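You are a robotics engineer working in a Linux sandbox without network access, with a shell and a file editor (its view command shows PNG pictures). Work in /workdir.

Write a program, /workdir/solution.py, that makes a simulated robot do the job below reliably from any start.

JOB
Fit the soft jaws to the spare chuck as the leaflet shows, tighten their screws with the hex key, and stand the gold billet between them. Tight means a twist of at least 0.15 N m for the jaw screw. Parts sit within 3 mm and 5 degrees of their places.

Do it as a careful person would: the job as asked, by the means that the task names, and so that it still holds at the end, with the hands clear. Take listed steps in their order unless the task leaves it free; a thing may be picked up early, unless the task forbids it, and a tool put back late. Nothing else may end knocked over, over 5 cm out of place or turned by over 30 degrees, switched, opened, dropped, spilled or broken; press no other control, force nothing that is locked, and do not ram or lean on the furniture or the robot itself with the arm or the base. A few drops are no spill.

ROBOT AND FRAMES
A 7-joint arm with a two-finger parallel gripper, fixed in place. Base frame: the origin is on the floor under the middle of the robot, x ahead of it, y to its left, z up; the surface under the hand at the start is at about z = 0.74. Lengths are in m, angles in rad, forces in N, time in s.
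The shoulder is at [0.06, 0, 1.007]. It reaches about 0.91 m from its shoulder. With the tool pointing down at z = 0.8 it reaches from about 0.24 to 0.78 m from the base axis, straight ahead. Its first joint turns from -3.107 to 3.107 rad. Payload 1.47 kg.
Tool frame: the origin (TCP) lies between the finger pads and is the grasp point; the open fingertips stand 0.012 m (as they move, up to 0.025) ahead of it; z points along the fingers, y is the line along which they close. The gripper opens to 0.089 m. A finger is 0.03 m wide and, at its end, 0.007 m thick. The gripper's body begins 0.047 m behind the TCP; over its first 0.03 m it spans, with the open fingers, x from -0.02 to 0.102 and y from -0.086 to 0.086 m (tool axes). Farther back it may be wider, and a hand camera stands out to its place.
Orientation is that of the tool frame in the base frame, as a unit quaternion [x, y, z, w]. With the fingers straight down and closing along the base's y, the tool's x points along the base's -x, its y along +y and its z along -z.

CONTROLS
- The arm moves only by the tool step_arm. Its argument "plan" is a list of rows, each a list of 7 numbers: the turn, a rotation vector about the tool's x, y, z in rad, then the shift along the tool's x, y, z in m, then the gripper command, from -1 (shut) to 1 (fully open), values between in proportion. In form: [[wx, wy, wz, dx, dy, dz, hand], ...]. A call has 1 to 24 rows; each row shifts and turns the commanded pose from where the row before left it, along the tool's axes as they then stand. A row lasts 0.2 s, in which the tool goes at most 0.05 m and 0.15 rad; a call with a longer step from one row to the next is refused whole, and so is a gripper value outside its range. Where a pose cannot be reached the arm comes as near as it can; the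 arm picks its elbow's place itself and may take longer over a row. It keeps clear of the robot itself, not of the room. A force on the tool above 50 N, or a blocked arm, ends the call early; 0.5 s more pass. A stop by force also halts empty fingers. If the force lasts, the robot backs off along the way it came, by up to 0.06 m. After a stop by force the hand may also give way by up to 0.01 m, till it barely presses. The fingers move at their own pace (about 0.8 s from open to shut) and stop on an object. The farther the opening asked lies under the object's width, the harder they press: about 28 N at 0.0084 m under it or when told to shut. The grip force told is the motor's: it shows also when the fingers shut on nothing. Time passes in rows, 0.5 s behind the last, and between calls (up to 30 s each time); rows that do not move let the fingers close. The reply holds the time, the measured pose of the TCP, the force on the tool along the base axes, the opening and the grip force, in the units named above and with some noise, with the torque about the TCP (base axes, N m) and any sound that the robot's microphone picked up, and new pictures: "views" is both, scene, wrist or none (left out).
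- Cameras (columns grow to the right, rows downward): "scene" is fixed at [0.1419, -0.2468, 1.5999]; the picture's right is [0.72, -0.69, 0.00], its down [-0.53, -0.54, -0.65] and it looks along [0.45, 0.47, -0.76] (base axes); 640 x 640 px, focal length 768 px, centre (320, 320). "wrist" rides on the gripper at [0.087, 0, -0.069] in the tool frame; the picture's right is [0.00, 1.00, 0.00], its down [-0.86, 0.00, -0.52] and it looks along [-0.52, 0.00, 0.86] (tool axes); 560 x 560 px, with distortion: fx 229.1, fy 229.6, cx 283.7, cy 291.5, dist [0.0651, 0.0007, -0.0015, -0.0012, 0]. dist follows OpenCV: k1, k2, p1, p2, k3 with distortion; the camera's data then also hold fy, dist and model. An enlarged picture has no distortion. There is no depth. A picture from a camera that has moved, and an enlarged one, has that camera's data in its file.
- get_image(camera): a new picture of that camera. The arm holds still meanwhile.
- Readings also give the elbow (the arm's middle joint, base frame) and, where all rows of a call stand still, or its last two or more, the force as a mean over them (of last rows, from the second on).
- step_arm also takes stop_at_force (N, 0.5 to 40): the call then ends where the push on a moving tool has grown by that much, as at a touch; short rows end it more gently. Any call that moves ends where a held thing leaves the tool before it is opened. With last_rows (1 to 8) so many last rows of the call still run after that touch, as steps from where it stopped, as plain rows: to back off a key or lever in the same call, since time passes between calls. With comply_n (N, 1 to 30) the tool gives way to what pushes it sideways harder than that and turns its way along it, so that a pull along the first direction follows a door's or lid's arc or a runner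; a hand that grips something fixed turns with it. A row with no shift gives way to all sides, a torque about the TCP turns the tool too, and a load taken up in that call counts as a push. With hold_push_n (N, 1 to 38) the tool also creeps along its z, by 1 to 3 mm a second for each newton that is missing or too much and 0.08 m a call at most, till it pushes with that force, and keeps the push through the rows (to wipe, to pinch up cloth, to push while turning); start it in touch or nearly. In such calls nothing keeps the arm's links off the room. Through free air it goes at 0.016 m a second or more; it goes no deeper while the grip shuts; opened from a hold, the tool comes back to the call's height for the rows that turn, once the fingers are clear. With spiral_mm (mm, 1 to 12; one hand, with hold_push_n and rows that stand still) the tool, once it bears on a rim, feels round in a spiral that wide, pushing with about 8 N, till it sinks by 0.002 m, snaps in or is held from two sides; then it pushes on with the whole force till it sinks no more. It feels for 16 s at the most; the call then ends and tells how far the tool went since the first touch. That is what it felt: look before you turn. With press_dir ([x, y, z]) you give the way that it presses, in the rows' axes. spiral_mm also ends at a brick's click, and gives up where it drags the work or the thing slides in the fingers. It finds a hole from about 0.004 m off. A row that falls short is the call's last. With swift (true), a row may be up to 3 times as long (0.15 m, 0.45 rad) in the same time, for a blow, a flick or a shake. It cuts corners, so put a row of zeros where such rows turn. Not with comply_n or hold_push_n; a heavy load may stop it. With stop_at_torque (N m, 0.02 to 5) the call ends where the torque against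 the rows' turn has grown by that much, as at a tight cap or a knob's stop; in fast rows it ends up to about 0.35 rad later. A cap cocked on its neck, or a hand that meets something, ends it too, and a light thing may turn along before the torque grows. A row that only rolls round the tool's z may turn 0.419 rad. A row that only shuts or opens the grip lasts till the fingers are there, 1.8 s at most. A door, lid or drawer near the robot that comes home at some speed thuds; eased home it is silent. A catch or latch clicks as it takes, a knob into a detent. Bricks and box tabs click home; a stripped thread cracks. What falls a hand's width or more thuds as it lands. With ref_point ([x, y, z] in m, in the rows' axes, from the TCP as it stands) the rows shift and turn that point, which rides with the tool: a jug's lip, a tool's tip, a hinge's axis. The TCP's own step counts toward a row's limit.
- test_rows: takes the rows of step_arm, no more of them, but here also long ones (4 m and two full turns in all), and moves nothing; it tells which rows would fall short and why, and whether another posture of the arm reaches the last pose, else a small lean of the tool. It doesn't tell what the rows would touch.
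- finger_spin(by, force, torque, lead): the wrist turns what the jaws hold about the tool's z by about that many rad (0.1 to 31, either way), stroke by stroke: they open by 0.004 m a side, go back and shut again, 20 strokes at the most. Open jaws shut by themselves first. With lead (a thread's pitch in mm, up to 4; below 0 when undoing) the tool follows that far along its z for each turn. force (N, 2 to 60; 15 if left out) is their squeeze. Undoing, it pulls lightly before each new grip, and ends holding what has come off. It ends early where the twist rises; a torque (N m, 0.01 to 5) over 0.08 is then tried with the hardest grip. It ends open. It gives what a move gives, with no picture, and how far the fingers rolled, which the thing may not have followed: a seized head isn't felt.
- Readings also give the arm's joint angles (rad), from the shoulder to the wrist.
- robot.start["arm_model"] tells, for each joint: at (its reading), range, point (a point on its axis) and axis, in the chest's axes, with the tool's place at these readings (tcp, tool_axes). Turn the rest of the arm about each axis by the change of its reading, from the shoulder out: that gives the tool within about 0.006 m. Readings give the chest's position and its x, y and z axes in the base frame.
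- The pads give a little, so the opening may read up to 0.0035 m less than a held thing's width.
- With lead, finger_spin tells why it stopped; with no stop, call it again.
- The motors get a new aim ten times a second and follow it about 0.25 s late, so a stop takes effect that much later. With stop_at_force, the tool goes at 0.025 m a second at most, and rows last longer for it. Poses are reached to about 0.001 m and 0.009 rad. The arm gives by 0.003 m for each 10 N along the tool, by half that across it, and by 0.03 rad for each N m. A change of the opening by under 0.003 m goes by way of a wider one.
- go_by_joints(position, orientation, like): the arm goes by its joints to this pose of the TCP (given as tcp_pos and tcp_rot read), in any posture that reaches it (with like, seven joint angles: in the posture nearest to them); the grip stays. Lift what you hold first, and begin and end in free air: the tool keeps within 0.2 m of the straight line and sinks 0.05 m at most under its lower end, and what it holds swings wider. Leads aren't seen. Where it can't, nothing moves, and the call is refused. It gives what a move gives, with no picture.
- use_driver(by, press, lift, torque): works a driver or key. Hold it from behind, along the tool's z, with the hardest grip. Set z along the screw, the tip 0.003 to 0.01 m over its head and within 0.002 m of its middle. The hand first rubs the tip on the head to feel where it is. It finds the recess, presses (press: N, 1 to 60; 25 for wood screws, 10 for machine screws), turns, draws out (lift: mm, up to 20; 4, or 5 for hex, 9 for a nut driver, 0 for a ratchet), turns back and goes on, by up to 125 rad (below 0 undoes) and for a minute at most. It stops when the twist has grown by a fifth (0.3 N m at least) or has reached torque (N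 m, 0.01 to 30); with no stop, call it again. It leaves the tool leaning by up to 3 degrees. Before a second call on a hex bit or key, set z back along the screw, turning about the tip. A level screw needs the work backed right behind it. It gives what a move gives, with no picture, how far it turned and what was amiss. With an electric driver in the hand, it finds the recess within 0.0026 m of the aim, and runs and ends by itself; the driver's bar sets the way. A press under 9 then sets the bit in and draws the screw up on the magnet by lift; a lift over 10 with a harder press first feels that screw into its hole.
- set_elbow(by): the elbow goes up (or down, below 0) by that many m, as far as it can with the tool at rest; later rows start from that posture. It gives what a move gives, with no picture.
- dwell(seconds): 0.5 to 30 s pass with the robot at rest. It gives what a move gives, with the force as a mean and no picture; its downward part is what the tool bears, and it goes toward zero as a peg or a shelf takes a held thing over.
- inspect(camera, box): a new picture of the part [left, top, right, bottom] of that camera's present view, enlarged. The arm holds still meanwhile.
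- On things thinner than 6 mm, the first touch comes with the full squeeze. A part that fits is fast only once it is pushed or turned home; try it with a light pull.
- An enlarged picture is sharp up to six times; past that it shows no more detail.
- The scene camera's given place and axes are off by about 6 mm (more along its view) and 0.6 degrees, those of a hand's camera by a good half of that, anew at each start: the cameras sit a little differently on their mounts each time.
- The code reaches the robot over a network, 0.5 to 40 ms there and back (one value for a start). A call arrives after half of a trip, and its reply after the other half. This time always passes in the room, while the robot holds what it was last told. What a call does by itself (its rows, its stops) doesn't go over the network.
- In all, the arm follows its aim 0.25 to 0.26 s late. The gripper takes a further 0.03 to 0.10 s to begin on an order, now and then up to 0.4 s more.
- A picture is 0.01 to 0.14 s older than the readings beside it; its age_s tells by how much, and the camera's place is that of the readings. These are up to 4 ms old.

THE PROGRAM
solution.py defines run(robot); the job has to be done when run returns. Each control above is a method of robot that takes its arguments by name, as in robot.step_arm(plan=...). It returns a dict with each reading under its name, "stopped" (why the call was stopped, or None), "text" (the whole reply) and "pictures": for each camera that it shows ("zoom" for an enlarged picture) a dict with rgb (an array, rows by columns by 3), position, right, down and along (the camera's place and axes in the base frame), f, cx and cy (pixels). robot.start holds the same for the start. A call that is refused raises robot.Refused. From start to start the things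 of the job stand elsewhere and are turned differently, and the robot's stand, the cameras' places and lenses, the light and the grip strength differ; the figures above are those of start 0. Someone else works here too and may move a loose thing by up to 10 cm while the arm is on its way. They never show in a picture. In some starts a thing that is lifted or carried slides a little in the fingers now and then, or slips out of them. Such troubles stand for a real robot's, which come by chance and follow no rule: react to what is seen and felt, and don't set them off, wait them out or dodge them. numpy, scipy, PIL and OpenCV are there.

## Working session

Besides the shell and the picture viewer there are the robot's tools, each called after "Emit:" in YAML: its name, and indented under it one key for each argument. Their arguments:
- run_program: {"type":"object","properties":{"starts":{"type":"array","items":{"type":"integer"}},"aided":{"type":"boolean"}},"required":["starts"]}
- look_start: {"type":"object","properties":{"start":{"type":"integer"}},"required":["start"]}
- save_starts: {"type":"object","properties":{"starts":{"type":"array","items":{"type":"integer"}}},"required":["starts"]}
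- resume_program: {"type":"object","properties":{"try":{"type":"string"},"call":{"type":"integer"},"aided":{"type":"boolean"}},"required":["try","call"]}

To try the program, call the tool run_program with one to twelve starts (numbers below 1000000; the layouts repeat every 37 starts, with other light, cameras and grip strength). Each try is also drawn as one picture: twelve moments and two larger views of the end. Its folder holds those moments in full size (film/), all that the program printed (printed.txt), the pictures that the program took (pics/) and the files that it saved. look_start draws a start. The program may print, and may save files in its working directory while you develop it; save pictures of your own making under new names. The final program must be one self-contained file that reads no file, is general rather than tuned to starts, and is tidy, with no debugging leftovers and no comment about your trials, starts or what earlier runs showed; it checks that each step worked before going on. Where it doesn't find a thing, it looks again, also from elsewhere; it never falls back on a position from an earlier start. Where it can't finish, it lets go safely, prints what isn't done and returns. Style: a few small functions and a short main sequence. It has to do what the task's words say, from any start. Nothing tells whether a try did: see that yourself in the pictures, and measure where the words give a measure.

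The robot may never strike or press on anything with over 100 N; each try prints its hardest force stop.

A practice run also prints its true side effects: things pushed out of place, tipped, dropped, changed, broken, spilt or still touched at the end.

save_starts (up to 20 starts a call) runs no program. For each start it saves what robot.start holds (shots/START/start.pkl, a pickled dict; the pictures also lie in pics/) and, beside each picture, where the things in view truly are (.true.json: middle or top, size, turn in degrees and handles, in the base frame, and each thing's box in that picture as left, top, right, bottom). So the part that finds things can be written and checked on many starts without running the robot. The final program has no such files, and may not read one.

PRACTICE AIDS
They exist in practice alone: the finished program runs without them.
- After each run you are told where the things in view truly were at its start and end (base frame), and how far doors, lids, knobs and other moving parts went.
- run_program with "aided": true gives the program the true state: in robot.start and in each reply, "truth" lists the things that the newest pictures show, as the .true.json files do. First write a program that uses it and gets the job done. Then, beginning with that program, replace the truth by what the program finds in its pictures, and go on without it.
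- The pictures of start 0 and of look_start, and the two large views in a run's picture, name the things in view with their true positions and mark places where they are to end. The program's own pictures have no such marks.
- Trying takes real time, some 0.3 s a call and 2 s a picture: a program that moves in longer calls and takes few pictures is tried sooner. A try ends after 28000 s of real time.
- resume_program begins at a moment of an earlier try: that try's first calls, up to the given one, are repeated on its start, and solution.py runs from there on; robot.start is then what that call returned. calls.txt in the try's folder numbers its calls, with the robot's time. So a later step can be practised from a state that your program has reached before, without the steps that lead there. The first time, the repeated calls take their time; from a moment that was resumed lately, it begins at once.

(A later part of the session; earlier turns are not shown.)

View /workdir/tmp/a.png

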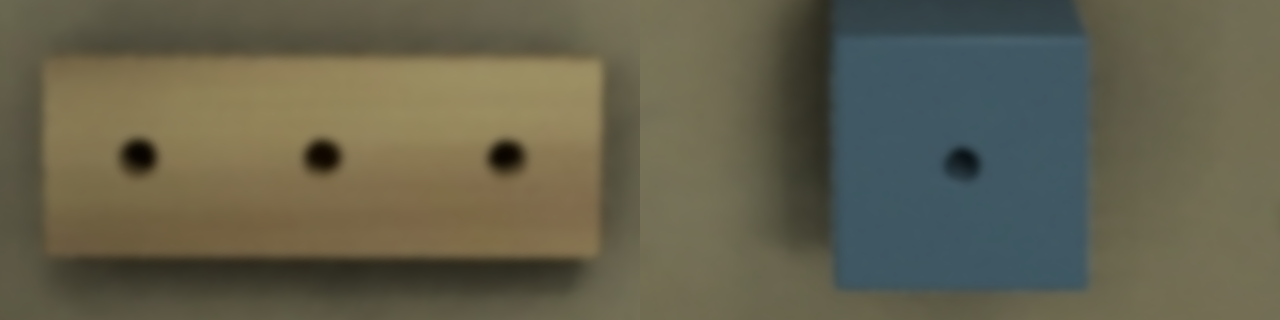

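```bash
cd /workdir && wc -l src/*.py dev/*.py && cat src/a_geometry.py src/b_arm.py
```

```text
   83 src/a_geometry.py
  165 src/b_arm.py
  147 src/c_vision.py
  120 src/d_things.py
   82 src/f_find.py
  174 src/g_survey.py
  141 src/h_plan.py
  125 src/i_handle.py
  108 src/j_job.py
   53 dev/ba0.py
   71 dev/base0.py
  144 dev/base1.py
   55 dev/dbg.py
    3 dev/exp.py
   27 dev/lib.py
   28 dev/meas.py
   45 dev/meas2.py
   13 dev/sheet.py
   12 dev/show.py
   12 dev/t.py
   14 dev/tfall.py
   36 dev/tplan.py
   27 dev/tsurvey.py
  136 dev/vis0.py
 1821 total
"""Fit the soft jaws to the spare chuck, tighten their screws and stand the billet between them."""
from contextlib import suppress
from dataclasses import dataclass, replace
from functools import cached_property
from itertools import product

import cv2
import numpy as np
from numpy.linalg import inv, norm
from scipy.ndimage import gaussian_filter1d
from scipy.optimize import least_squares
from scipy.spatial import ConvexHull
from scipy.spatial.transform import Rotation


class Retry(Exception):
    """A step went wrong in a way that a fresh look may put right."""


class Unfinished(Exception):
    """The job cannot go on."""


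# ---------------------------------------------------------------- geometry

def turn(vector):
    return Rotation.from_rotvec(vector).as_matrix()


def frame(position=(0, 0, 0), axes=np.eye(3)):
    pose = np.eye(4)
    pose[:3, :3], pose[:3, 3] = axes, position
    return pose


def upright(x=0.0, y=0.0, z=0.0, yaw=0.0):
    return frame([x, y, z], turn([0, 0, yaw]))


def screwed(shift=(0, 0, 0), rotation=(0, 0, 0)):
    return frame(shift, turn(rotation))


def raised(pose, height):
    return frame([0, 0, height]) @ pose


def carry(pose, points):
    return np.asarray(points) @ pose[:3, :3].T + pose[:3, 3]


def heading(pose):
    return np.arctan2(pose[1, 0], pose[0, 0])


def apart(a, b):
    """Distance and angle between two poses."""
    return norm(a[:3, 3] - b[:3, 3]), Rotation.from_matrix(a[:3, :3].T @ b[:3, :3]).magnitude()


def pointing_down(yaw, tilt=0.0):
    """Tool axes with the camera towards yaw; a positive tilt lifts the camera."""
    return turn([0, 0, yaw]) @ np.diag([1.0, -1, -1]) @ turn([0, tilt, 0])


def rod(radius, z0, z1, x=0.0, count=32):
    a = np.arange(count) * 2 * np.pi / count
    return np.array([[x + radius * np.cos(t), radius * np.sin(t), z] for z in (z0, z1) for t in a])


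def block(x0, x1, half, z0, z1, bevel=0.0):
    return np.array([[x + sx * bevel * (k != 0), sy * (half - bevel * (k != 1)), z + sz * bevel * (k != 2)]
                     for x, sx in ((x0, 1), (x1, -1)) for sy in (-1, 1) for z, sz in ((z0, 1), (z1, -1))
                     for k in range(3)])


def lattice(low, high, spacing):
    """Points on the faces of a box."""
    lines = [np.linspace(a, b, int(np.ceil(abs(b - a) / spacing)) + 1) for a, b in zip(low, high)]
    points = np.stack(np.meshgrid(*lines), -1).reshape(-1, 3)
    return points[((points == low) | (points == high)).any(1)]


# ---------------------------------------------------------------- the arm

SHOULDER = np.array([0.06, 0.0, 1.007])
REACH = 0.645
TWIST = 2.8
OPEN = 0.089


def fingertip(gap):
    """How far the fingertips stand ahead of the TCP at this opening."""
    return np.sqrt(0.055 ** 2 - (gap / 2 - 0.0085) ** 2) - 0.030


def to_polar(poses):
    """Bearing, radius, height, twist and the two parts of the lean of tool poses, as seen from the shoulder."""
    x, y, z = (poses[:, :3, 3] - SHOULDER * [1, 1, 0]).T
    bearing = np.arctan2(y, x)
    axes = turn(np.outer(-bearing, [0, 0, 1])) @ poses[:, :3, :3]
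    hinge = np.cross([0, 0, -1], axes[:, :, 2])
    lean = hinge / np.sinc(np.arccos(np.clip(-axes[:, 2, 2], -0.99, 1)) / np.pi)[:, None]
    level = turn(-lean) @ axes
    return np.c_[bearing, np.hypot(x, y), z, np.arctan2(level[:, 1, 0], level[:, 0, 0]), lean[:, :2]]


def from_polar(row):
    bearing, radius, z, twist, *lean = row
    return upright(*SHOULDER[:2], 0, bearing) @ frame([radius, 0, z], turn([*lean, 0]) @ pointing_down(twist))


def wrists(poses):
    """Where the arm's wrist is at these tool poses."""
    along = poses[:, :3, 2]
    flange = poses[:, :3, 3] - 0.2468 * along
    across = flange - SHOULDER - along * ((flange - SHOULDER) * along).sum(1, keepdims=True)
    return flange - 0.076 * across / norm(across, axis=1, keepdims=True)


def bends(poses):
    """How far the wrist is bent at these tool poses. Near zero, small moves swing the joints widely."""
    wrist = wrists(poses) - SHOULDER
    span = norm(wrist, axis=1)
    slope = np.arcsin(wrist[:, 2] / span) - np.arccos(np.minimum((span ** 2 + 0.0347) / (0.7024 * span), 1)) - 0.2225
    forearm = np.c_[wrist[:, :2] * (np.cos(slope) / norm(wrist[:, :2], axis=1))[:, None], np.sin(slope)]
    return np.arccos(np.clip((forearm * poses[:, :3, 2]).sum(1), -1, 1))


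def reachable(poses):
    _, radius, _, twist, roll, _ = to_polar(poses).T
    return (norm(wrists(poses) - SHOULDER, axis=1) < REACH) & (np.abs(twist) < TWIST - np.abs(roll) / 2) & (radius > 0.27)


def bearing_of(point):
    return np.arctan2(point[1] - SHOULDER[1], point[0] - SHOULDER[0])


def hand_shape(gap, shut):
    """Points on the hand as it closes from gap to shut, and how far each is to stay from other things."""
    y, tip = gap / 2, fingertip(shut)
    finger = np.r_[lattice((-0.015, y, tip - 0.012), (0.015, y + 0.007, tip), 0.0076),
                   lattice((-0.015, y, tip - 0.030), (0.015, y + 0.013, tip - 0.020), 0.015),
                   lattice((-0.018, y + 0.008, tip - 0.050), (0.018, y + 0.025, tip - 0.038), 0.018)]
    body = np.r_[lattice((-0.02, -y - 0.042, -0.077), (0.02, y + 0.042, -0.047), 0.03),
                 lattice((0.065, -0.025, -0.105), (0.108, 0.025, -0.047), 0.025),
                 lattice((-0.04, -0.065, -0.15), (0.04, 0.065, -0.08), 0.04),
                 lattice((-0.068, -0.03, -0.15), (-0.06, 0.03, -0.095), 0.03),
                 lattice((-0.045, -0.045, -0.29), (0.045, 0.045, -0.19), 0.05)]
    return np.r_[finger, finger * [1, -1, 1], body], np.r_[np.full(2 * len(finger), 0.0019), np.full(len(body), 0.005)]


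def line(start, end, step):
    """Poses along the straight way from start to end, one for each row."""
    distance, angle = apart(start, end)
    count = int(max(distance / step, angle / 0.1)) + 1
    rotation = Rotation.from_matrix(start[:3, :3].T @ end[:3, :3]).as_rotvec()
    return [frame(start[:3, 3] + s * (end - start)[:3, 3], start[:3, :3] @ turn(s * rotation))
            for s in np.arange(1, count + 1) / count]


def sweep(corners, pace=1.0):
    """Poses along a way round the shoulder through these polar corners, one for each row."""
    path = []
    for a, b in zip(corners, corners[1:]):
        d = b - a
        length = norm([d[0] * max(a[1], b[1]), d[1], d[2]])
        count = int(max(length / 0.04, (abs(d[0]) + norm(d[3:])) / 0.125) / pace) + 1
        path += [from_polar(a + d * s / count) for s in range(1, count + 1)]


class Arm:
    """Keeps track of the measured pose, the commanded one from which the rows count, and the load in tool terms."""

    def __init__(self, robot):
        self.robot, self.hand, self.mount, self.load = robot, 1.0, np.eye(4), None
        self.note(robot.start)
        self.aim = self.pose
        self.lens = robot.start["pictures"]["wrist"]
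        self.camera = inv(self.pose) @ View(self.lens).pose

    def note(self, reply):
        self.reply, self.gap, self.joints = reply, reply["finger_gap"], reply["joint angles"]
        self.pose = frame(reply["tcp_pos"], Rotation.from_quat(reply["tcp_rot"]).as_matrix())
        if self.hand > -1 or self.gap < 0.003:
            self.load = None

    def act(self, control, **arguments):
        """Call a control that leaves the tool at a place of its own choosing."""
        self.note(getattr(self.robot, control)(**arguments))
        self.aim = self.pose

    def polar(self):
        """The commanded pose in polar terms, with the twist on the side that the last joint is on."""
        row = to_polar(self.aim[None])[0]
        row[3] += 2 * np.pi * np.round((-self.joints[6] - row[3]) / (2 * np.pi))
        return row

    def follow(self, path, **limits):
        """Go through these poses; False if the arm was stopped or fell short."""
        for first in range(0, len(path), 24):
            rows = []
            for pose in path[first:first + 24]:
                step, self.aim = inv(self.aim) @ pose, pose
                rows.append([*Rotation.from_matrix(step[:3, :3]).as_rotvec().tolist(), *step[:3, 3].tolist(), self.hand])
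            self.note(self.robot.step_arm(plan=rows, **limits))
            distance, angle = apart(self.pose, self.aim)
            if self.reply["stopped"] or distance > 0.008 or angle > 0.04:
                self.aim = self.pose
                return False
        return True

    def move(self, pose, step=0.03, **limits):
        return self.follow(line(self.aim, pose, step), **limits)

    def settle(self, pose, within=0.0004):
        """Go to a pose and take out what the joints miss it by."""
        self.move(pose)
        for _ in range(12):
            miss = (pose - self.pose)[:3, 3]
            twist = Rotation.from_matrix(self.pose[:3, :3].T @ pose[:3, :3]).as_rotvec()
            if norm(miss * [1, 1, 0.5]) < within and norm(twist) < 0.01:
                break
            self.move(frame(0.7 * miss) @ self.aim @ screwed(rotation=0.5 * twist))

    def grip(self, gap):
        self.hand = float(np.clip(2 * gap / OPEN - 1, -1, 1))
        self.note(self.robot.step_arm(plan=[[0, 0, 0, 0, 0, 0, self.hand]]))

    def photograph(self, box):
        self.note(self.robot.dwell(seconds=0.5))
        return View(self.robot.inspect(camera="wrist", box=box)["pictures"]["zoom"], self.mount)

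    def look_at(self, points, margin):
        """An enlarged picture of these points and of a margin round them."""
        local = carry(inv(self.pose @ self.camera), points)
        pixels = local[:, :2] / local[:, 2:] * self.lens["f"] + [self.lens["cx"], self.lens["cy"]]
        edge = len(self.lens["rgb"]) - 1
        half = np.clip(np.ptp(pixels, axis=0).max() / 2 + margin * self.lens["f"] / local[:, 2].mean(), 46, edge / 2)
        middle = np.clip((pixels.min(0) + pixels.max(0)) / 2, half, edge - half)
        return self.photograph([int(v) for v in (*(middle - half), *(middle + half))])

    def viewpoint(self, point, axes, distance):
        """The tool pose from which the camera has this point ahead of the fingers, at this distance."""
        return frame(point - axes @ (self.camera[:3, 3] + distance * np.array([-0.22, 0, 0.975])), axes)
```

```bash
cd /workdir && cat src/c_vision.py src/d_things.py
```

```text
# ---------------------------------------------------------------- seeing

class View:
    """A picture without distortion, and the camera that took it."""

    def __init__(self, picture, mount=np.eye(4)):
        self.rgb = cv2.GaussianBlur(picture["rgb"].astype(np.float32), (0, 0), 0.7)
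        axes = np.stack([picture["right"], picture["down"], picture["along"]], 1)
        self.told = frame(picture["position"], Rotation.from_matrix(axes).as_matrix())
        self.pose = self.told @ mount
        self.focal, self.centre = picture["f"], np.array([picture["cx"], picture["cy"]])
        self.tints = {}

    def project(self, points):
        local = (np.asarray(points) - self.pose[:3, 3]) @ self.pose[:3, :3]
        return local[..., :2] / np.maximum(local[..., 2:], 0.001) * self.focal + self.centre

    def point_at(self, pixel, z):
        ray = self.pose[:3, :3] @ [*(pixel - self.centre) / self.focal, 1]
        return self.pose[:3, 3] + ray * (z - self.pose[2, 3]) / ray[2]

    def grain(self, point):
        """Metres for each pixel at a point."""
        return max((point - self.pose[:3, 3]) @ self.pose[:3, 2], 0.02) / self.focal

    def tint(self, name):
        """A picture of ratios, so that its steps depend neither on brightness nor on colour cast."""
        if name not in self.tints:
            r, g, b = np.log(self.rgb + 12).transpose(2, 0, 1)
            light = (r + g + b) / 3
            self.tints[name] = {"dark": -light, "either": light, "gold": g - b, "red": r - g,
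                                "steel": b - r + light / 2, "pale": b - r}[name]
        return self.tints[name]


def sample(image, pixels):
    pixels = (pixels - 0.5).astype(np.float32)
    return cv2.remap(image, pixels[..., 0], pixels[..., 1], cv2.INTER_LINEAR,
                     borderMode=cv2.BORDER_CONSTANT, borderValue=np.nan)


def rim(pixels, spacing):
    """Points along the hull of these pixels, as blends of them, and the outward normals there."""
    a = cv2.convexHull(pixels.astype(np.float32), returnPoints=False)[:, 0]
    b = np.roll(a, -1)
    length = norm(pixels[b] - pixels[a], axis=1) + 1e-9
    ends = np.cumsum(length)
    count = int(np.clip(ends[-1] / spacing, 16, 120))
    at = (np.arange(count) + 0.5) * ends[-1] / count
    side = np.searchsorted(ends, at)
    share = ((ends[side] - at) / length[side])[:, None]
    unit = np.eye(len(pixels))
    normal = ((pixels[b] - pixels[a]) / length[:, None])[side] @ [[0, -1], [1, 0]]
    return share * unit[a[side]] + (1 - share) * unit[b[side]], normal


def outlines(view, shapes, spacing=5.0):
    """For each convex shape (corners, tint) the part of its rim that borders on none of the others."""
    pixels = [view.project(corners) for corners, _ in shapes]
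    rims = [rim(p, spacing) for p in pixels]
    for k, (blend, normal) in enumerate(rims):
        free = np.ones(len(blend), bool)
        for j, (other, outward) in enumerate(rims):
            if j != k and "either" not in (shapes[k][1], shapes[j][1]):
                beyond = (blend @ pixels[k] + 1.5 * normal)[:, None] - other @ pixels[j]
                free &= (beyond * outward).sum(2).max(1) > 0
        if free.any():
            yield k, blend[free], normal[free]


def find_steps(view, tint, pixels, normal, reach):
    """Offset and strength of the sharpest step in a tint along each normal."""
    offsets = np.arange(-np.ceil(reach) - 3, np.ceil(reach) + 3.1, 0.5)
    tangent = normal @ [[0, 1], [-1, 0]]
    profile = np.mean([sample(view.tint(tint), (pixels + t * tangent)[:, None] + offsets[:, None] * normal[:, None])
                       for t in (-1.5, 0, 1.5)], 0)
    slope = np.nan_to_num(-2 * gaussian_filter1d(profile, 1.5, axis=1, order=1, mode="nearest", truncate=3))
    slope = np.abs(slope) if tint == "either" else slope
    liking = np.exp(-0.5 * (offsets / reach) ** 2) * (np.abs(offsets) <= reach + 0.5)
    best = np.clip(np.argmax(slope * liking, 1), 1, len(offsets) - 2)
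    before, peak, after = (slope[np.arange(len(best)), best + d] for d in (-1, 0, 1))
    shift = np.clip(0.5 * (after - before) / np.maximum(2 * peak - before - after, 1e-6), -1, 1)
    return offsets[best] + 0.5 * shift, peak


def fit(views, shapes_at, spread, reaches, mount_at=None):
    """The parameters that lay the outlines of shapes_at(x) on edges, and the share of the outlines that finds one.

    The parameters start at zero and are expected within spread; mount_at(x) also lets the camera's mount vary.
    """
    spread = np.asarray(spread, float)

    def misses(x):
        for view in views if mount_at else ():
            view.pose = view.told @ mount_at(x)
        shapes = shapes_at(x)
        return np.concatenate([((view.project(blend @ shapes[k][0]) - edge) * normal).sum(1) * grain
                               for view, k, blend, normal, edge, grain in edges])

    x = np.zeros(len(spread))
    for reach in reaches:
        shapes, edges, weights, slack = shapes_at(x), [], [], []
        for view in views:
            for k, blend, normal in outlines(view, shapes):
                corners, tint = shapes[k]
                grain, pixels = view.grain(corners.mean(0)), view.project(blend @ corners)
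                offset, strength = find_steps(view, tint, pixels, normal, max(reach / grain, 1.5))
                edges.append((view, k, blend, normal, pixels + offset[:, None] * normal, grain))
                weights += list(np.clip((strength - 0.005) / 0.015, 0, 1))
                slack += [max(0.0005, grain)] * len(pixels)
        x = least_squares(lambda x: np.r_[misses(x) * weights, 0.0003 * x / spread], x, x_scale=spread,
                          loss="cauchy", f_scale=max(reach / 4, 0.00015), max_nfev=10).x
        share = np.mean((np.abs(misses(x)) < slack) * weights)
    return x, share


def standing_out(view, shapes, shifts, width):
    """How well each bit of the shapes' outline stands out, from -1 to 1, for each of these shifts of their place."""
    scores = []
    for k, blend, normal in outlines(view, shapes, 8.0):
        corners, tint = shapes[k]
        pixels = view.project(blend @ corners + shifts[:, None])
        across = normal * max(width / view.grain(corners.mean(0)), 1.3)
        step = sample(view.tint(tint), pixels - across) - sample(view.tint(tint), pixels + across)
        scores.append(np.tanh(np.nan_to_num(np.abs(step) if tint == "either" else step) / 0.2))
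    return np.hstack(scores)


def contrasts(views, thing, width=0.0015):
    return np.array([standing_out(view, thing.shapes(), np.zeros((1, 3)), width).mean() for view in views])


def search(view, candidates, span, width):
    """The candidate thing that stands out best when shifted by up to span."""
    steps = np.arange(-span, span + width / 2, width)
    shifts = np.array([[x, y, 0] for x in steps for y in steps])
    scores = np.array([standing_out(view, thing.shapes(), shifts, width).mean(1) for thing in candidates])
    best, shift = np.unravel_index(scores.argmax(), scores.shape)
    return candidates[best].moved(*shifts[shift])


def refine(views, thing, reaches=(0.002, 0.001, 0.0005)):
    """The thing shifted and turned on its support to match the views, and the share of its outline that does."""
    x, share = fit(views, lambda x: thing.moved(x[0], x[1], 0, x[2]).shapes(), [0.005, 0.005, 0.2], reaches)
    return thing.moved(x[0], x[1], 0, x[2]), share


# ---------------------------------------------------------------- the things of the job

NOMINAL_FACE = 0.806
# Heights over the chuck's face and distances from its middle.
TABLE, MASTER_TOP, KEY_FOOT, STEP, JAW_TOP = -0.066, 0.014, 0.006, 0.028, 0.044
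SCREW_LOOSE, SCREW_HOME = 0.0123, 0.0045
HOLE, POCKET, COUNTERBORE = 0.040, 0.063, 0.008


@dataclass(frozen=True, eq=False)
class Kind:
    """A sort of thing: convex parts in its own frame (z up, origin at its foot), each with the tint that marks it."""
    name: str
    parts: list
    turns: int = 1            # how many turns about z look alike; 0 if it is round
    holds: tuple = ()         # corners of the boxes that the pads can take it by
    stand: tuple = ()         # radius and height of the stand in whose hole it is kept
    falls: tuple = ()         # turns that lay it on its other sides

    @cached_property
    def corners(self):
        return np.vstack([corners for corners, _ in self.parts])

    @cached_property
    def hulls(self):
        return [ConvexHull(corners) if tint == "steel" else None for corners, tint in self.parts]


@dataclass(frozen=True, eq=False)
class Thing:
    kind: Kind
    pose: np.ndarray
    sunk: float = 0.0         # how deep its foot is in a hole
    wobbly: bool = False      # whether that hole lets it lean

    def corners(self):
        return carry(self.pose, self.kind.corners)

    def middle(self):
        corners = self.corners()
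        return (corners.min(0) + corners.max(0)) / 2

    def stands_up(self):
        return self.pose[2, 2] > 0.9

    def moved(self, x, y, z=0.0, yaw=0.0):
        """The thing shifted and turned; of a wobbly one, only the top shifts."""
        if self.wobbly:
            height = 0.9 * self.kind.corners[:, 2].max()
            return replace(self, pose=frame(self.pose[:3, 3], turn([-y / height, x / height, yaw]) @ self.pose[:3, :3]))
        pivot = self.middle()
        return replace(self, pose=upright(*pivot + [x, y, z], yaw) @ frame(-pivot) @ self.pose)

    def solids(self):
        for corners, _ in self.kind.parts:
            low, high = corners.min(0), corners.max(0)
            yield solid(self.pose @ frame((low + high) / 2), (high - low) / 2, rounded=self.kind.turns == 0)

    def shapes(self):
        """What a camera can make out. Bright steel mirrors the bench in all faces but the upper ones."""
        up = np.round(self.pose[2, :3] / np.abs(self.pose[2, :3]).max() * 0.501)
        shapes = []
        for (corners, tint), hull in zip(self.kind.parts, self.kind.hulls):
            if hull:
                corners = corners[np.unique(hull.simplices[hull.equations[:, :3] @ up > 0.75])]
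            if len(corners) and (tint != "either" or (corners @ up).min() >= (self.kind.corners @ up).max()):
                shapes.append((carry(self.pose, np.maximum(corners, [-1, -1, self.sunk or -1])), tint))
        if self.kind is SCREW and self.sunk > SCREW.stand[1]:
            shapes.append((carry(self.pose, rod(COUNTERBORE, self.sunk, self.sunk)), "dark"))
        return shapes


def solid(pose, half, rounded=False):
    """A box, or an upright cylinder, as an obstacle."""
    return inv(pose), np.array(half), half[0] * rounded


def distances(points, solids):
    """The distance of each point from each solid, zero inside."""
    into, half, radius = map(np.array, zip(*solids))
    beyond = np.abs(np.tensordot(points, into[:, :3, :3], (-1, 2)) + into[:, :3, 3]) - half
    across = np.hypot(np.maximum(beyond[..., 0] + radius, 0), np.maximum(beyond[..., 1] + radius, 0)) - radius
    return np.hypot(np.maximum(across, 0), np.maximum(beyond[..., 2], 0))


def resting(kind, point, rotation=(0, 0, 0)):
    """A thing of this kind, turned so, that rests with its middle over a point; upright, it is in its stand."""
    thing = Thing(kind, screwed(rotation=rotation))
    if kind.stand and not any(rotation):
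        return Thing(kind, frame(point + np.array([0, 0, 0.006])), kind.stand[1] - 0.006)
    return thing.moved(*point - np.array([*thing.middle()[:2], thing.corners()[:, 2].min()]))


def threefold(corners, tint):
    return [(carry(upright(yaw=k * 2 * np.pi / 3), corners), tint) for k in range(3)]


NOSE = np.array([[x, side * y, z] for x, y in ((-0.027, 0.008), (-0.017, 0.0146)) for side in (-1, 1) for z in (0, 0.014)])
CHUCK = Kind("chuck", threefold(block(0.0262, 0.0815, 0.014, 0, MASTER_TOP, 0.0008), "dark")
             + threefold(rod(0.0076, 0, 0, -0.058), "dark"), 3)
LEAFLET = Kind("leaflet", [(np.array([[x, y, x * 1.6] for x in (0, 0.08) for y in (-0.21, 0.21)]), "pale")])
QUARTER = np.pi / 2
KEY = Kind("key", [(block(-0.011, 0.011, 0.006, 0, 0.018, 0.0014), "gold")], 2,
           holds=[((-0.011, -0.006, 0.002), (0.011, 0.006, 0.018))], falls=((QUARTER, 0, 0), (0, QUARTER, 0)))
JAW = Kind("soft jaw", [(block(-0.0167, 0.0397, 0.0147, 0, 0.030), "steel"), (NOSE, "steel"),
                        (rod(COUNTERBORE, 0.030, 0.030), "either"), (block(0.0115, 0.0345, 0.0065, 0, 0), "either")], 1,
           holds=[((-0.017, -0.015, 0.010), (0.040, 0.015, 0.030)), ((-0.027, -0.008, 0), (0.040, 0.008, 0.014))],
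           falls=((QUARTER, 0, 0), (-QUARTER, 0, 0), (np.pi, 0, 0)))
SCREW = Kind("screw", [(rod(0.0064, 0.035, 0.0428), "dark"), (rod(0.0039, 0, 0.035), "dark")], 0,
             holds=[((-0.0065, -0.0065, 0.035), (0.0065, 0.0065, 0.043))], stand=(0.034, 0.028), falls=((0, 1.5, 0),))
HEX_KEY = Kind("hex key", [(block(-0.04, 0.04, 0.009, 0.097, 0.116, 0.003), "red"), (rod(0.003, 0, 0.097), "dark")], 2,
               holds=[((-0.04, -0.009, 0.097), (0.04, 0.009, 0.116))], stand=(0.045, 0.040), falls=((1.51, 0, 0),))
BILLET = Kind("billet", [(np.r_[rod(0.022, 0.001, 0.059), rod(0.021, 0, 0.060)], "gold")], 0,
              holds=[((-0.022, -0.022, 0.030), (0.022, 0.022, 0.060))], falls=((0, QUARTER, 0),))
STOCK = {HEX_KEY: 1, BILLET: 1, JAW: 3, KEY: 3, SCREW: 3}
# Distance from the chuck's middle, height of the foot, and how deep the thing engages there.
PLACES = {KEY: (POCKET, KEY_FOOT, 0.008), JAW: (HOLE, MASTER_TOP, 0.010),
          SCREW: (HOLE, SCREW_LOOSE, JAW_TOP - SCREW_LOOSE), BILLET: (0.0, STEP, JAW_TOP - STEP)}
```

```bash
cd /workdir && cat src/f_find.py src/g_survey.py
```

```text
# ---------------------------------------------------------------- finding the chuck

def spot_chuck(view, height):
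    """Where the chuck's pattern of dark jaws matches a picture best, and how well."""
    grid = np.stack(np.meshgrid(*[np.arange(-0.9, 0.9, 0.002)] * 2, [height]), -1)[:, :, 0] + SHOULDER * [1, 1, 0]
    plan = sample(view.tint("dark"), view.project(grid))
    plan = np.nan_to_num(plan, nan=np.nanmedian(plan))
    x, y = np.meshgrid(*[np.arange(-30, 31) * 0.002] * 2)
    found = []
    for yaw in np.radians(np.arange(0, 120, 6)):
        dark = np.hypot(x, y) < 0.019
        for a in yaw + np.radians([0, 120, 240]):
            u, v = x * np.cos(a) + y * np.sin(a), y * np.cos(a) - x * np.sin(a)
            dark |= (u > 0.026) & (np.abs(v) < 0.015) | (np.hypot(u + 0.058, v) < 0.0075)
        match = cv2.matchTemplate(plan, cv2.GaussianBlur(dark.astype(np.float32), (0, 0), 1.2), cv2.TM_CCOEFF_NORMED)
        _, score, _, (column, row) = cv2.minMaxLoc(match)
        found.append((score, upright(*grid[row + 30, column + 30], yaw)))
    return max(found, key=lambda f: f[0])


def calibrate(views, chuck):
    """The chuck and the error of the camera's mount that fit these views together, and how well they do."""
    def mount_at(x):
        return screwed(x[:3], x[3:6])

    def misses(x):
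        for view in views:
            view.pose = view.told @ mount_at(x)
        corners = chuck.moved(*x[6:]).corners()[::8]
        return np.r_[np.ravel([view.project(corners) for view in views]) - np.ravel(seen), 5 * x / spread]

    spread = np.array([0.004] * 3 + [0.006] * 3 + [0.01] * 3 + [0.1])
    seen = [view.project(search(view, [chuck], 0.02, 0.002).corners()[::8]) for view in views]
    rough = least_squares(misses, np.zeros(10), x_scale=spread).x
    misses(rough)
    x, share = fit(views, lambda x: chuck.moved(*(rough + x)[6:]).shapes(), spread,
                   (0.003, 0.002, 0.001, 0.0005), lambda x: mount_at(rough + x))
    return chuck.moved(*(rough + x)[6:]), mount_at(rough + x), share


def study_chuck(arm, chuck):
    """Look at the chuck from several sides, and measure it and the camera's mount."""
    views = []
    for twist, tilt, distance, aside in ((0, 0.3, 0.3, 0), (-1.6, 0.2, 0.19, 0.08), (-1.6, 0.7, 0.19, 0),
                                         (-1.6, 0.1, 0.19, -0.06), (1.6, 0.1, 0.19, 0.06), (1.6, 0.7, 0.19, 0),
                                         (1.6, 0.2, 0.19, -0.08)):
        middle = chuck.pose[:3, 3]
        goal = arm.viewpoint(middle, pointing_down(bearing_of(middle) + twist, tilt), distance) @ frame([0, aside, 0])
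        arm.follow(sweep([arm.polar(), to_polar(goal[None])[0]]))
        views.append(arm.look_at(chuck.corners(), 0.01 if views else 0.04))
        if len(views) == 1:
            chuck = search(views[0], [chuck.moved(0, 0, 0, yaw) for yaw in np.arange(-0.15, 0.16, 0.03)], 0.03, 0.002)
    chuck, arm.mount, share = calibrate(views, chuck)
    return chuck, share


def tidy_posture(arm, bearing):
    """Draw the hand in, high over the bench, and bring the arm into its plain elbow-up posture."""
    now = arm.polar()
    arm.follow(sweep([now, np.array([now[0], 0.42, 1.1, now[3], 0, 0]), np.array([bearing, 0.42, 1.1, 0, 0, 0])]))
    if abs(arm.joints[2]) > 0.5:
        with suppress(arm.robot.Refused):
            arm.act("go_by_joints", position=arm.reply["tcp_pos"], orientation=arm.reply["tcp_rot"],
                    like=[float(bearing), -0.2, 0, 1.8, 0, 1.4, 0])


def find_chuck(arm):
    """The chuck, measured closely. If the arm hides it from the scene camera, the arm moves aside."""
    picture = arm.robot.start["pictures"]["scene"]
    for aside in (1.0, -1.0, 0.0, -2.0, None):
        score, pose = spot_chuck(View(picture), NOMINAL_FACE + 0.006)
        if score > 0.65:
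            tidy_posture(arm, bearing_of(pose[:3, 3]))
            chuck, share = study_chuck(arm, Thing(CHUCK, raised(pose, -0.006)))
            if share > 0.55:
                return chuck
        if aside is None:
            raise Unfinished("the chuck was not found")
        tidy_posture(arm, aside)
        picture = arm.robot.get_image(camera="scene")["pictures"]["scene"]


# ---------------------------------------------------------------- the bench

class Bench:
    """What is known of the bench. The chuck's x axis points away from the robot, towards the leaflet."""

    def __init__(self, chuck):
        away = bearing_of(chuck.pose[:3, 3])
        self.chuck = max((chuck.pose @ upright(yaw=k * 2 * np.pi / 3) for k in range(3)),
                         key=lambda pose: np.cos(heading(pose) - away))
        self.table = self.chuck[2, 3] + TABLE
        self.loose, self.fitted, self.leaflet, self.handled = [], [], [], set()
        self.homes, self.origin, self.driven = {SCREW: [], HEX_KEY: []}, None, {}
        self.fixed = [solid(self.chuck @ frame([0, 0, TABLE - 0.5]), [2, 2, 0.5]),
                      solid(self.chuck @ frame([0, 0, TABLE]), [0.096, 0.096, 0.012]),
                      solid(self.chuck @ frame([0, 0, TABLE]), [0.085, 0.085, -TABLE], rounded=True),
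                      *Thing(CHUCK, self.chuck).solids()]

    def places(self, kind):
        """The places on the chuck that still lack a thing of this kind."""
        if kind not in PLACES:
            return []
        out, foot, sunk = PLACES[kind]
        places = [Thing(kind, self.chuck @ upright(yaw=k * 2 * np.pi / 3) @ frame([out, 0, foot]), sunk)
                  for k in range(STOCK[kind])]
        return [place for place in places
                if not any(thing.kind is kind and apart(thing.pose, place.pose)[0] < 0.02 for thing in self.fitted)]

    def missing(self, kind):
        return STOCK[kind] - sum(thing.kind is kind for thing in self.loose + self.fitted)

    def stands(self):
        """The screws' rack and the hex key's holder as obstacles."""
        return [solid(frame([*home.pose[:2, 3], self.table]), [kind.stand[0], *kind.stand], rounded=True)
                for kind, homes in self.homes.items() for home in homes]

    def solids(self, but=None):
        things = [thing for thing in self.loose + self.fitted if thing is not but]
        return self.fixed + self.leaflet + self.stands() + [s for thing in things for s in thing.solids()]

    def clearance(self, poses, points, margins, but=None):
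        """For each tool pose, how much room these points of the hand, and the wrist, have to spare."""
        solids = self.solids(but)
        placed = np.einsum("nij,pj->npi", poses[:, :3, :3], points) + poses[:, None, :3, 3]
        return np.minimum((distances(placed, solids).min(2) - margins).min(1), distances(wrists(poses), solids).min(1) - 0.06)

    def ground(self, view, pixel):
        """The height of the support that a pixel shows; None if it shows the leaflet or a known loose thing."""
        ray = np.linspace(view.point_at(pixel, self.table + 0.26), view.point_at(pixel, self.table - 0.0005), 261)
        if distances(ray, self.leaflet + [s for thing in self.loose for s in thing.solids()]).min() < 0.002:
            return None
        supports = self.fixed + [s for thing in self.fitted for s in thing.solids()]
        return ray[np.argmax(distances(ray, supports).min(1) == 0), 2] + 0.0005


def find_leaflet(bench, views):
    """The leaflet's leaning face as an obstacle."""
    guess = Thing(LEAFLET, bench.chuck @ frame([0.15, 0, TABLE]))
    found = search(views[1], [guess.moved(0, 0, 0, yaw) for yaw in np.arange(-0.5, 0.5, 0.04)], 0.17, 0.006)
    found, _ = refine(views, found, (0.008, 0.003))
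    return solid(found.pose @ screwed(rotation=[0, 0.558, 0]) @ frame([0.08, 0, 0.156]), [0.082, 0.213, 0.158])


def blobs(view, kind, table):
    """The pixels where the tint of this kind stands out most, at about its size."""
    corners, tint = kind.parts[0]
    size = np.sqrt(np.prod(np.sort(np.ptp(corners, axis=0))[1:])) / view.grain(view.point_at(view.centre, table))
    image = view.tint(tint)
    response = cv2.GaussianBlur(image, (0, 0), 0.35 * size) - cv2.GaussianBlur(image, (0, 0), 1.0 * size)
    peaks = np.argwhere((response == cv2.dilate(response, np.ones((int(size) | 1,) * 2))) & (response > 0.05))
    return [peak[::-1] + 0.5 for peak in sorted(peaks, key=lambda peak: -response[tuple(peak)])]


def guesses(view, kind, pixel, ground, rotations):
    """For each way that a thing of this kind may lie, its best match near a pixel."""
    size = np.ptp(kind.parts[0][0], axis=0).max()
    for rotation in rotations:
        thing = resting(kind, [0, 0, ground], rotation)
        marked = view.point_at(pixel, thing.shapes()[0][0][:, 2].mean())
        turns = 1 if any(rotation) and kind is not KEY else kind.turns
        turned = [thing.moved(0, 0, 0, yaw) for yaw in (np.arange(0, 2 * np.pi / turns, 0.17) if turns else [0])]
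        yield search(view, [t.moved(*marked - t.shapes()[0][0].mean(0)) for t in turned], 0.36 * size, 0.06 * size)


def ways_to_lie(bench, kind, ground):
    standing = [(0, 0, 0)] if ground < bench.table + 0.002 or (kind in bench.handled and not kind.stand) else []
    return standing + list(kind.falls if kind in bench.handled else ())


def shows(views, thing):
    return contrasts(views, thing).max() > (0.85 if thing.kind is SCREW else 0.62)


def spot(bench, views, kind):
    """The things of this kind in these views that lie clear of all things known so far, the clearest first."""
    matches = []
    for view in views:
        grounds = [(pixel, bench.ground(view, pixel)) for pixel in blobs(view, kind, bench.table)]
        for pixel, z in [(pixel, z) for pixel, z in grounds if z and ways_to_lie(bench, kind, z)][:8]:
            for guess in guesses(view, kind, pixel, z, ways_to_lie(bench, kind, z)):
                matches.append(refine([view], guess, (0.003, 0.0015))[0])
    things = []
    for thing in sorted(matches, key=lambda thing: -np.maximum(contrasts(views, thing) - 0.5, 0).sum()):
        taken = [s for other in bench.loose + bench.fitted + things for s in other.solids()]
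        if shows(views, thing) and (not taken or distances(thing.middle(), taken).min() > 0.005):
            things.append(thing)
    return things


def close_views(arm, bench, thing):
    """Close pictures of a thing from two sides."""
    middle, views = thing.middle(), []
    for side in (1, -1):
        poses = np.array([arm.viewpoint(middle, pointing_down(bearing_of(middle) + side * twist, tilt), distance)
                          for distance in (0.24, 0.32) for twist, tilt in ((1.3, 0.7), (0.8, 0.7), (0.4, 0.8), (1.3, 0.2))])
        good = reachable(poses) & (bends(poses) > 0.35) & (bench.clearance(poses, *hand_shape(arm.gap, arm.gap)) > 0.02)
        if good.any():
            travel(arm, bench, poses[good.argmax()])
            views.append(arm.look_at(thing.corners(), 0.025))
    return views


def examine(arm, bench, stray):
    """Note how a stray thing lies, if it is one; it may also have dropped into its place."""
    views, kind = close_views(arm, bench, stray), stray.kind
    ground = bench.table if stray.sunk else stray.corners()[:, 2].min()
    places = [place for place in bench.places(kind) if norm(place.middle() - stray.middle()) < 0.03]
    options = [guess for view in views for guess in guesses(
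        view, kind, view.project(stray.shapes()[0][0].mean(0)), ground, ways_to_lie(bench, kind, ground))]
    options = [refine(views, option, (0.003, 0.0015, 0.0007))[0] for option in options + places]
    best = max(options, default=None, key=lambda thing: sum(
        (standing_out(view, thing.shapes(), np.zeros((1, 3)), 0.0007) - 0.35).sum() for view in views))
    DEBUG("examine", arm, stray, best, views)
    if best and shows(views, best):
        (bench.fitted if any(sits(best, place) for place in places) else bench.loose).append(best)


def sits(thing, place):
    distance, angle = apart(thing.pose, place.pose)
    return distance < 0.003 and (angle < 0.09 or not thing.kind.turns)


def overview(arm, bench, x, y):
    """A picture from high over this place of the bench."""
    goal = arm.viewpoint(carry(bench.chuck, [x, y, TABLE]), pointing_down(heading(bench.chuck), 0.35), 0.42)
    travel(arm, bench, goal)
    return arm.photograph([114, 5, 454, 345])


def note_homes(bench, things):
    """Things newly seen in a stand tell where that stand is. The hex key may also be parked in the screws' rack."""
    for kind in bench.homes:
        homes = [thing for thing in things if thing.kind is kind and thing.sunk]
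        if homes and not (kind is HEX_KEY and any(apart(homes[0].pose, h.pose)[0] < 0.03 for h in bench.homes[SCREW])):
            bench.homes[kind] = [thing for thing in bench.loose if thing.kind is kind and thing.sunk]


def survey(arm, bench):
    """Check the known things and find the others; where one stays missing, look from further places."""
    views = []
    for places in ([(0, 0.24), (0, 0), (0.1, -0.28), (-0.06, -0.26)],
                   [(0.1, -0.4), (-0.15, -0.4), (-0.15, 0), (-0.15, 0.4), (0.1, 0.38)]):
        views += [overview(arm, bench, x, y) for x, y in places]
        bench.leaflet = bench.leaflet or [find_leaflet(bench, views)]
        bench.loose = [thing for thing in bench.loose if shows(views, thing)]
        known = len(bench.loose)
        for kind in filter(bench.missing, sorted(STOCK, key=lambda kind: kind in bench.handled)):
            for thing in spot(bench, views, kind)[:5]:
                if bench.missing(kind):
                    examine(arm, bench, thing) if kind in bench.handled else bench.loose.append(thing)
        note_homes(bench, bench.loose[known:])
        if not any(map(bench.missing, STOCK)):
            return
```

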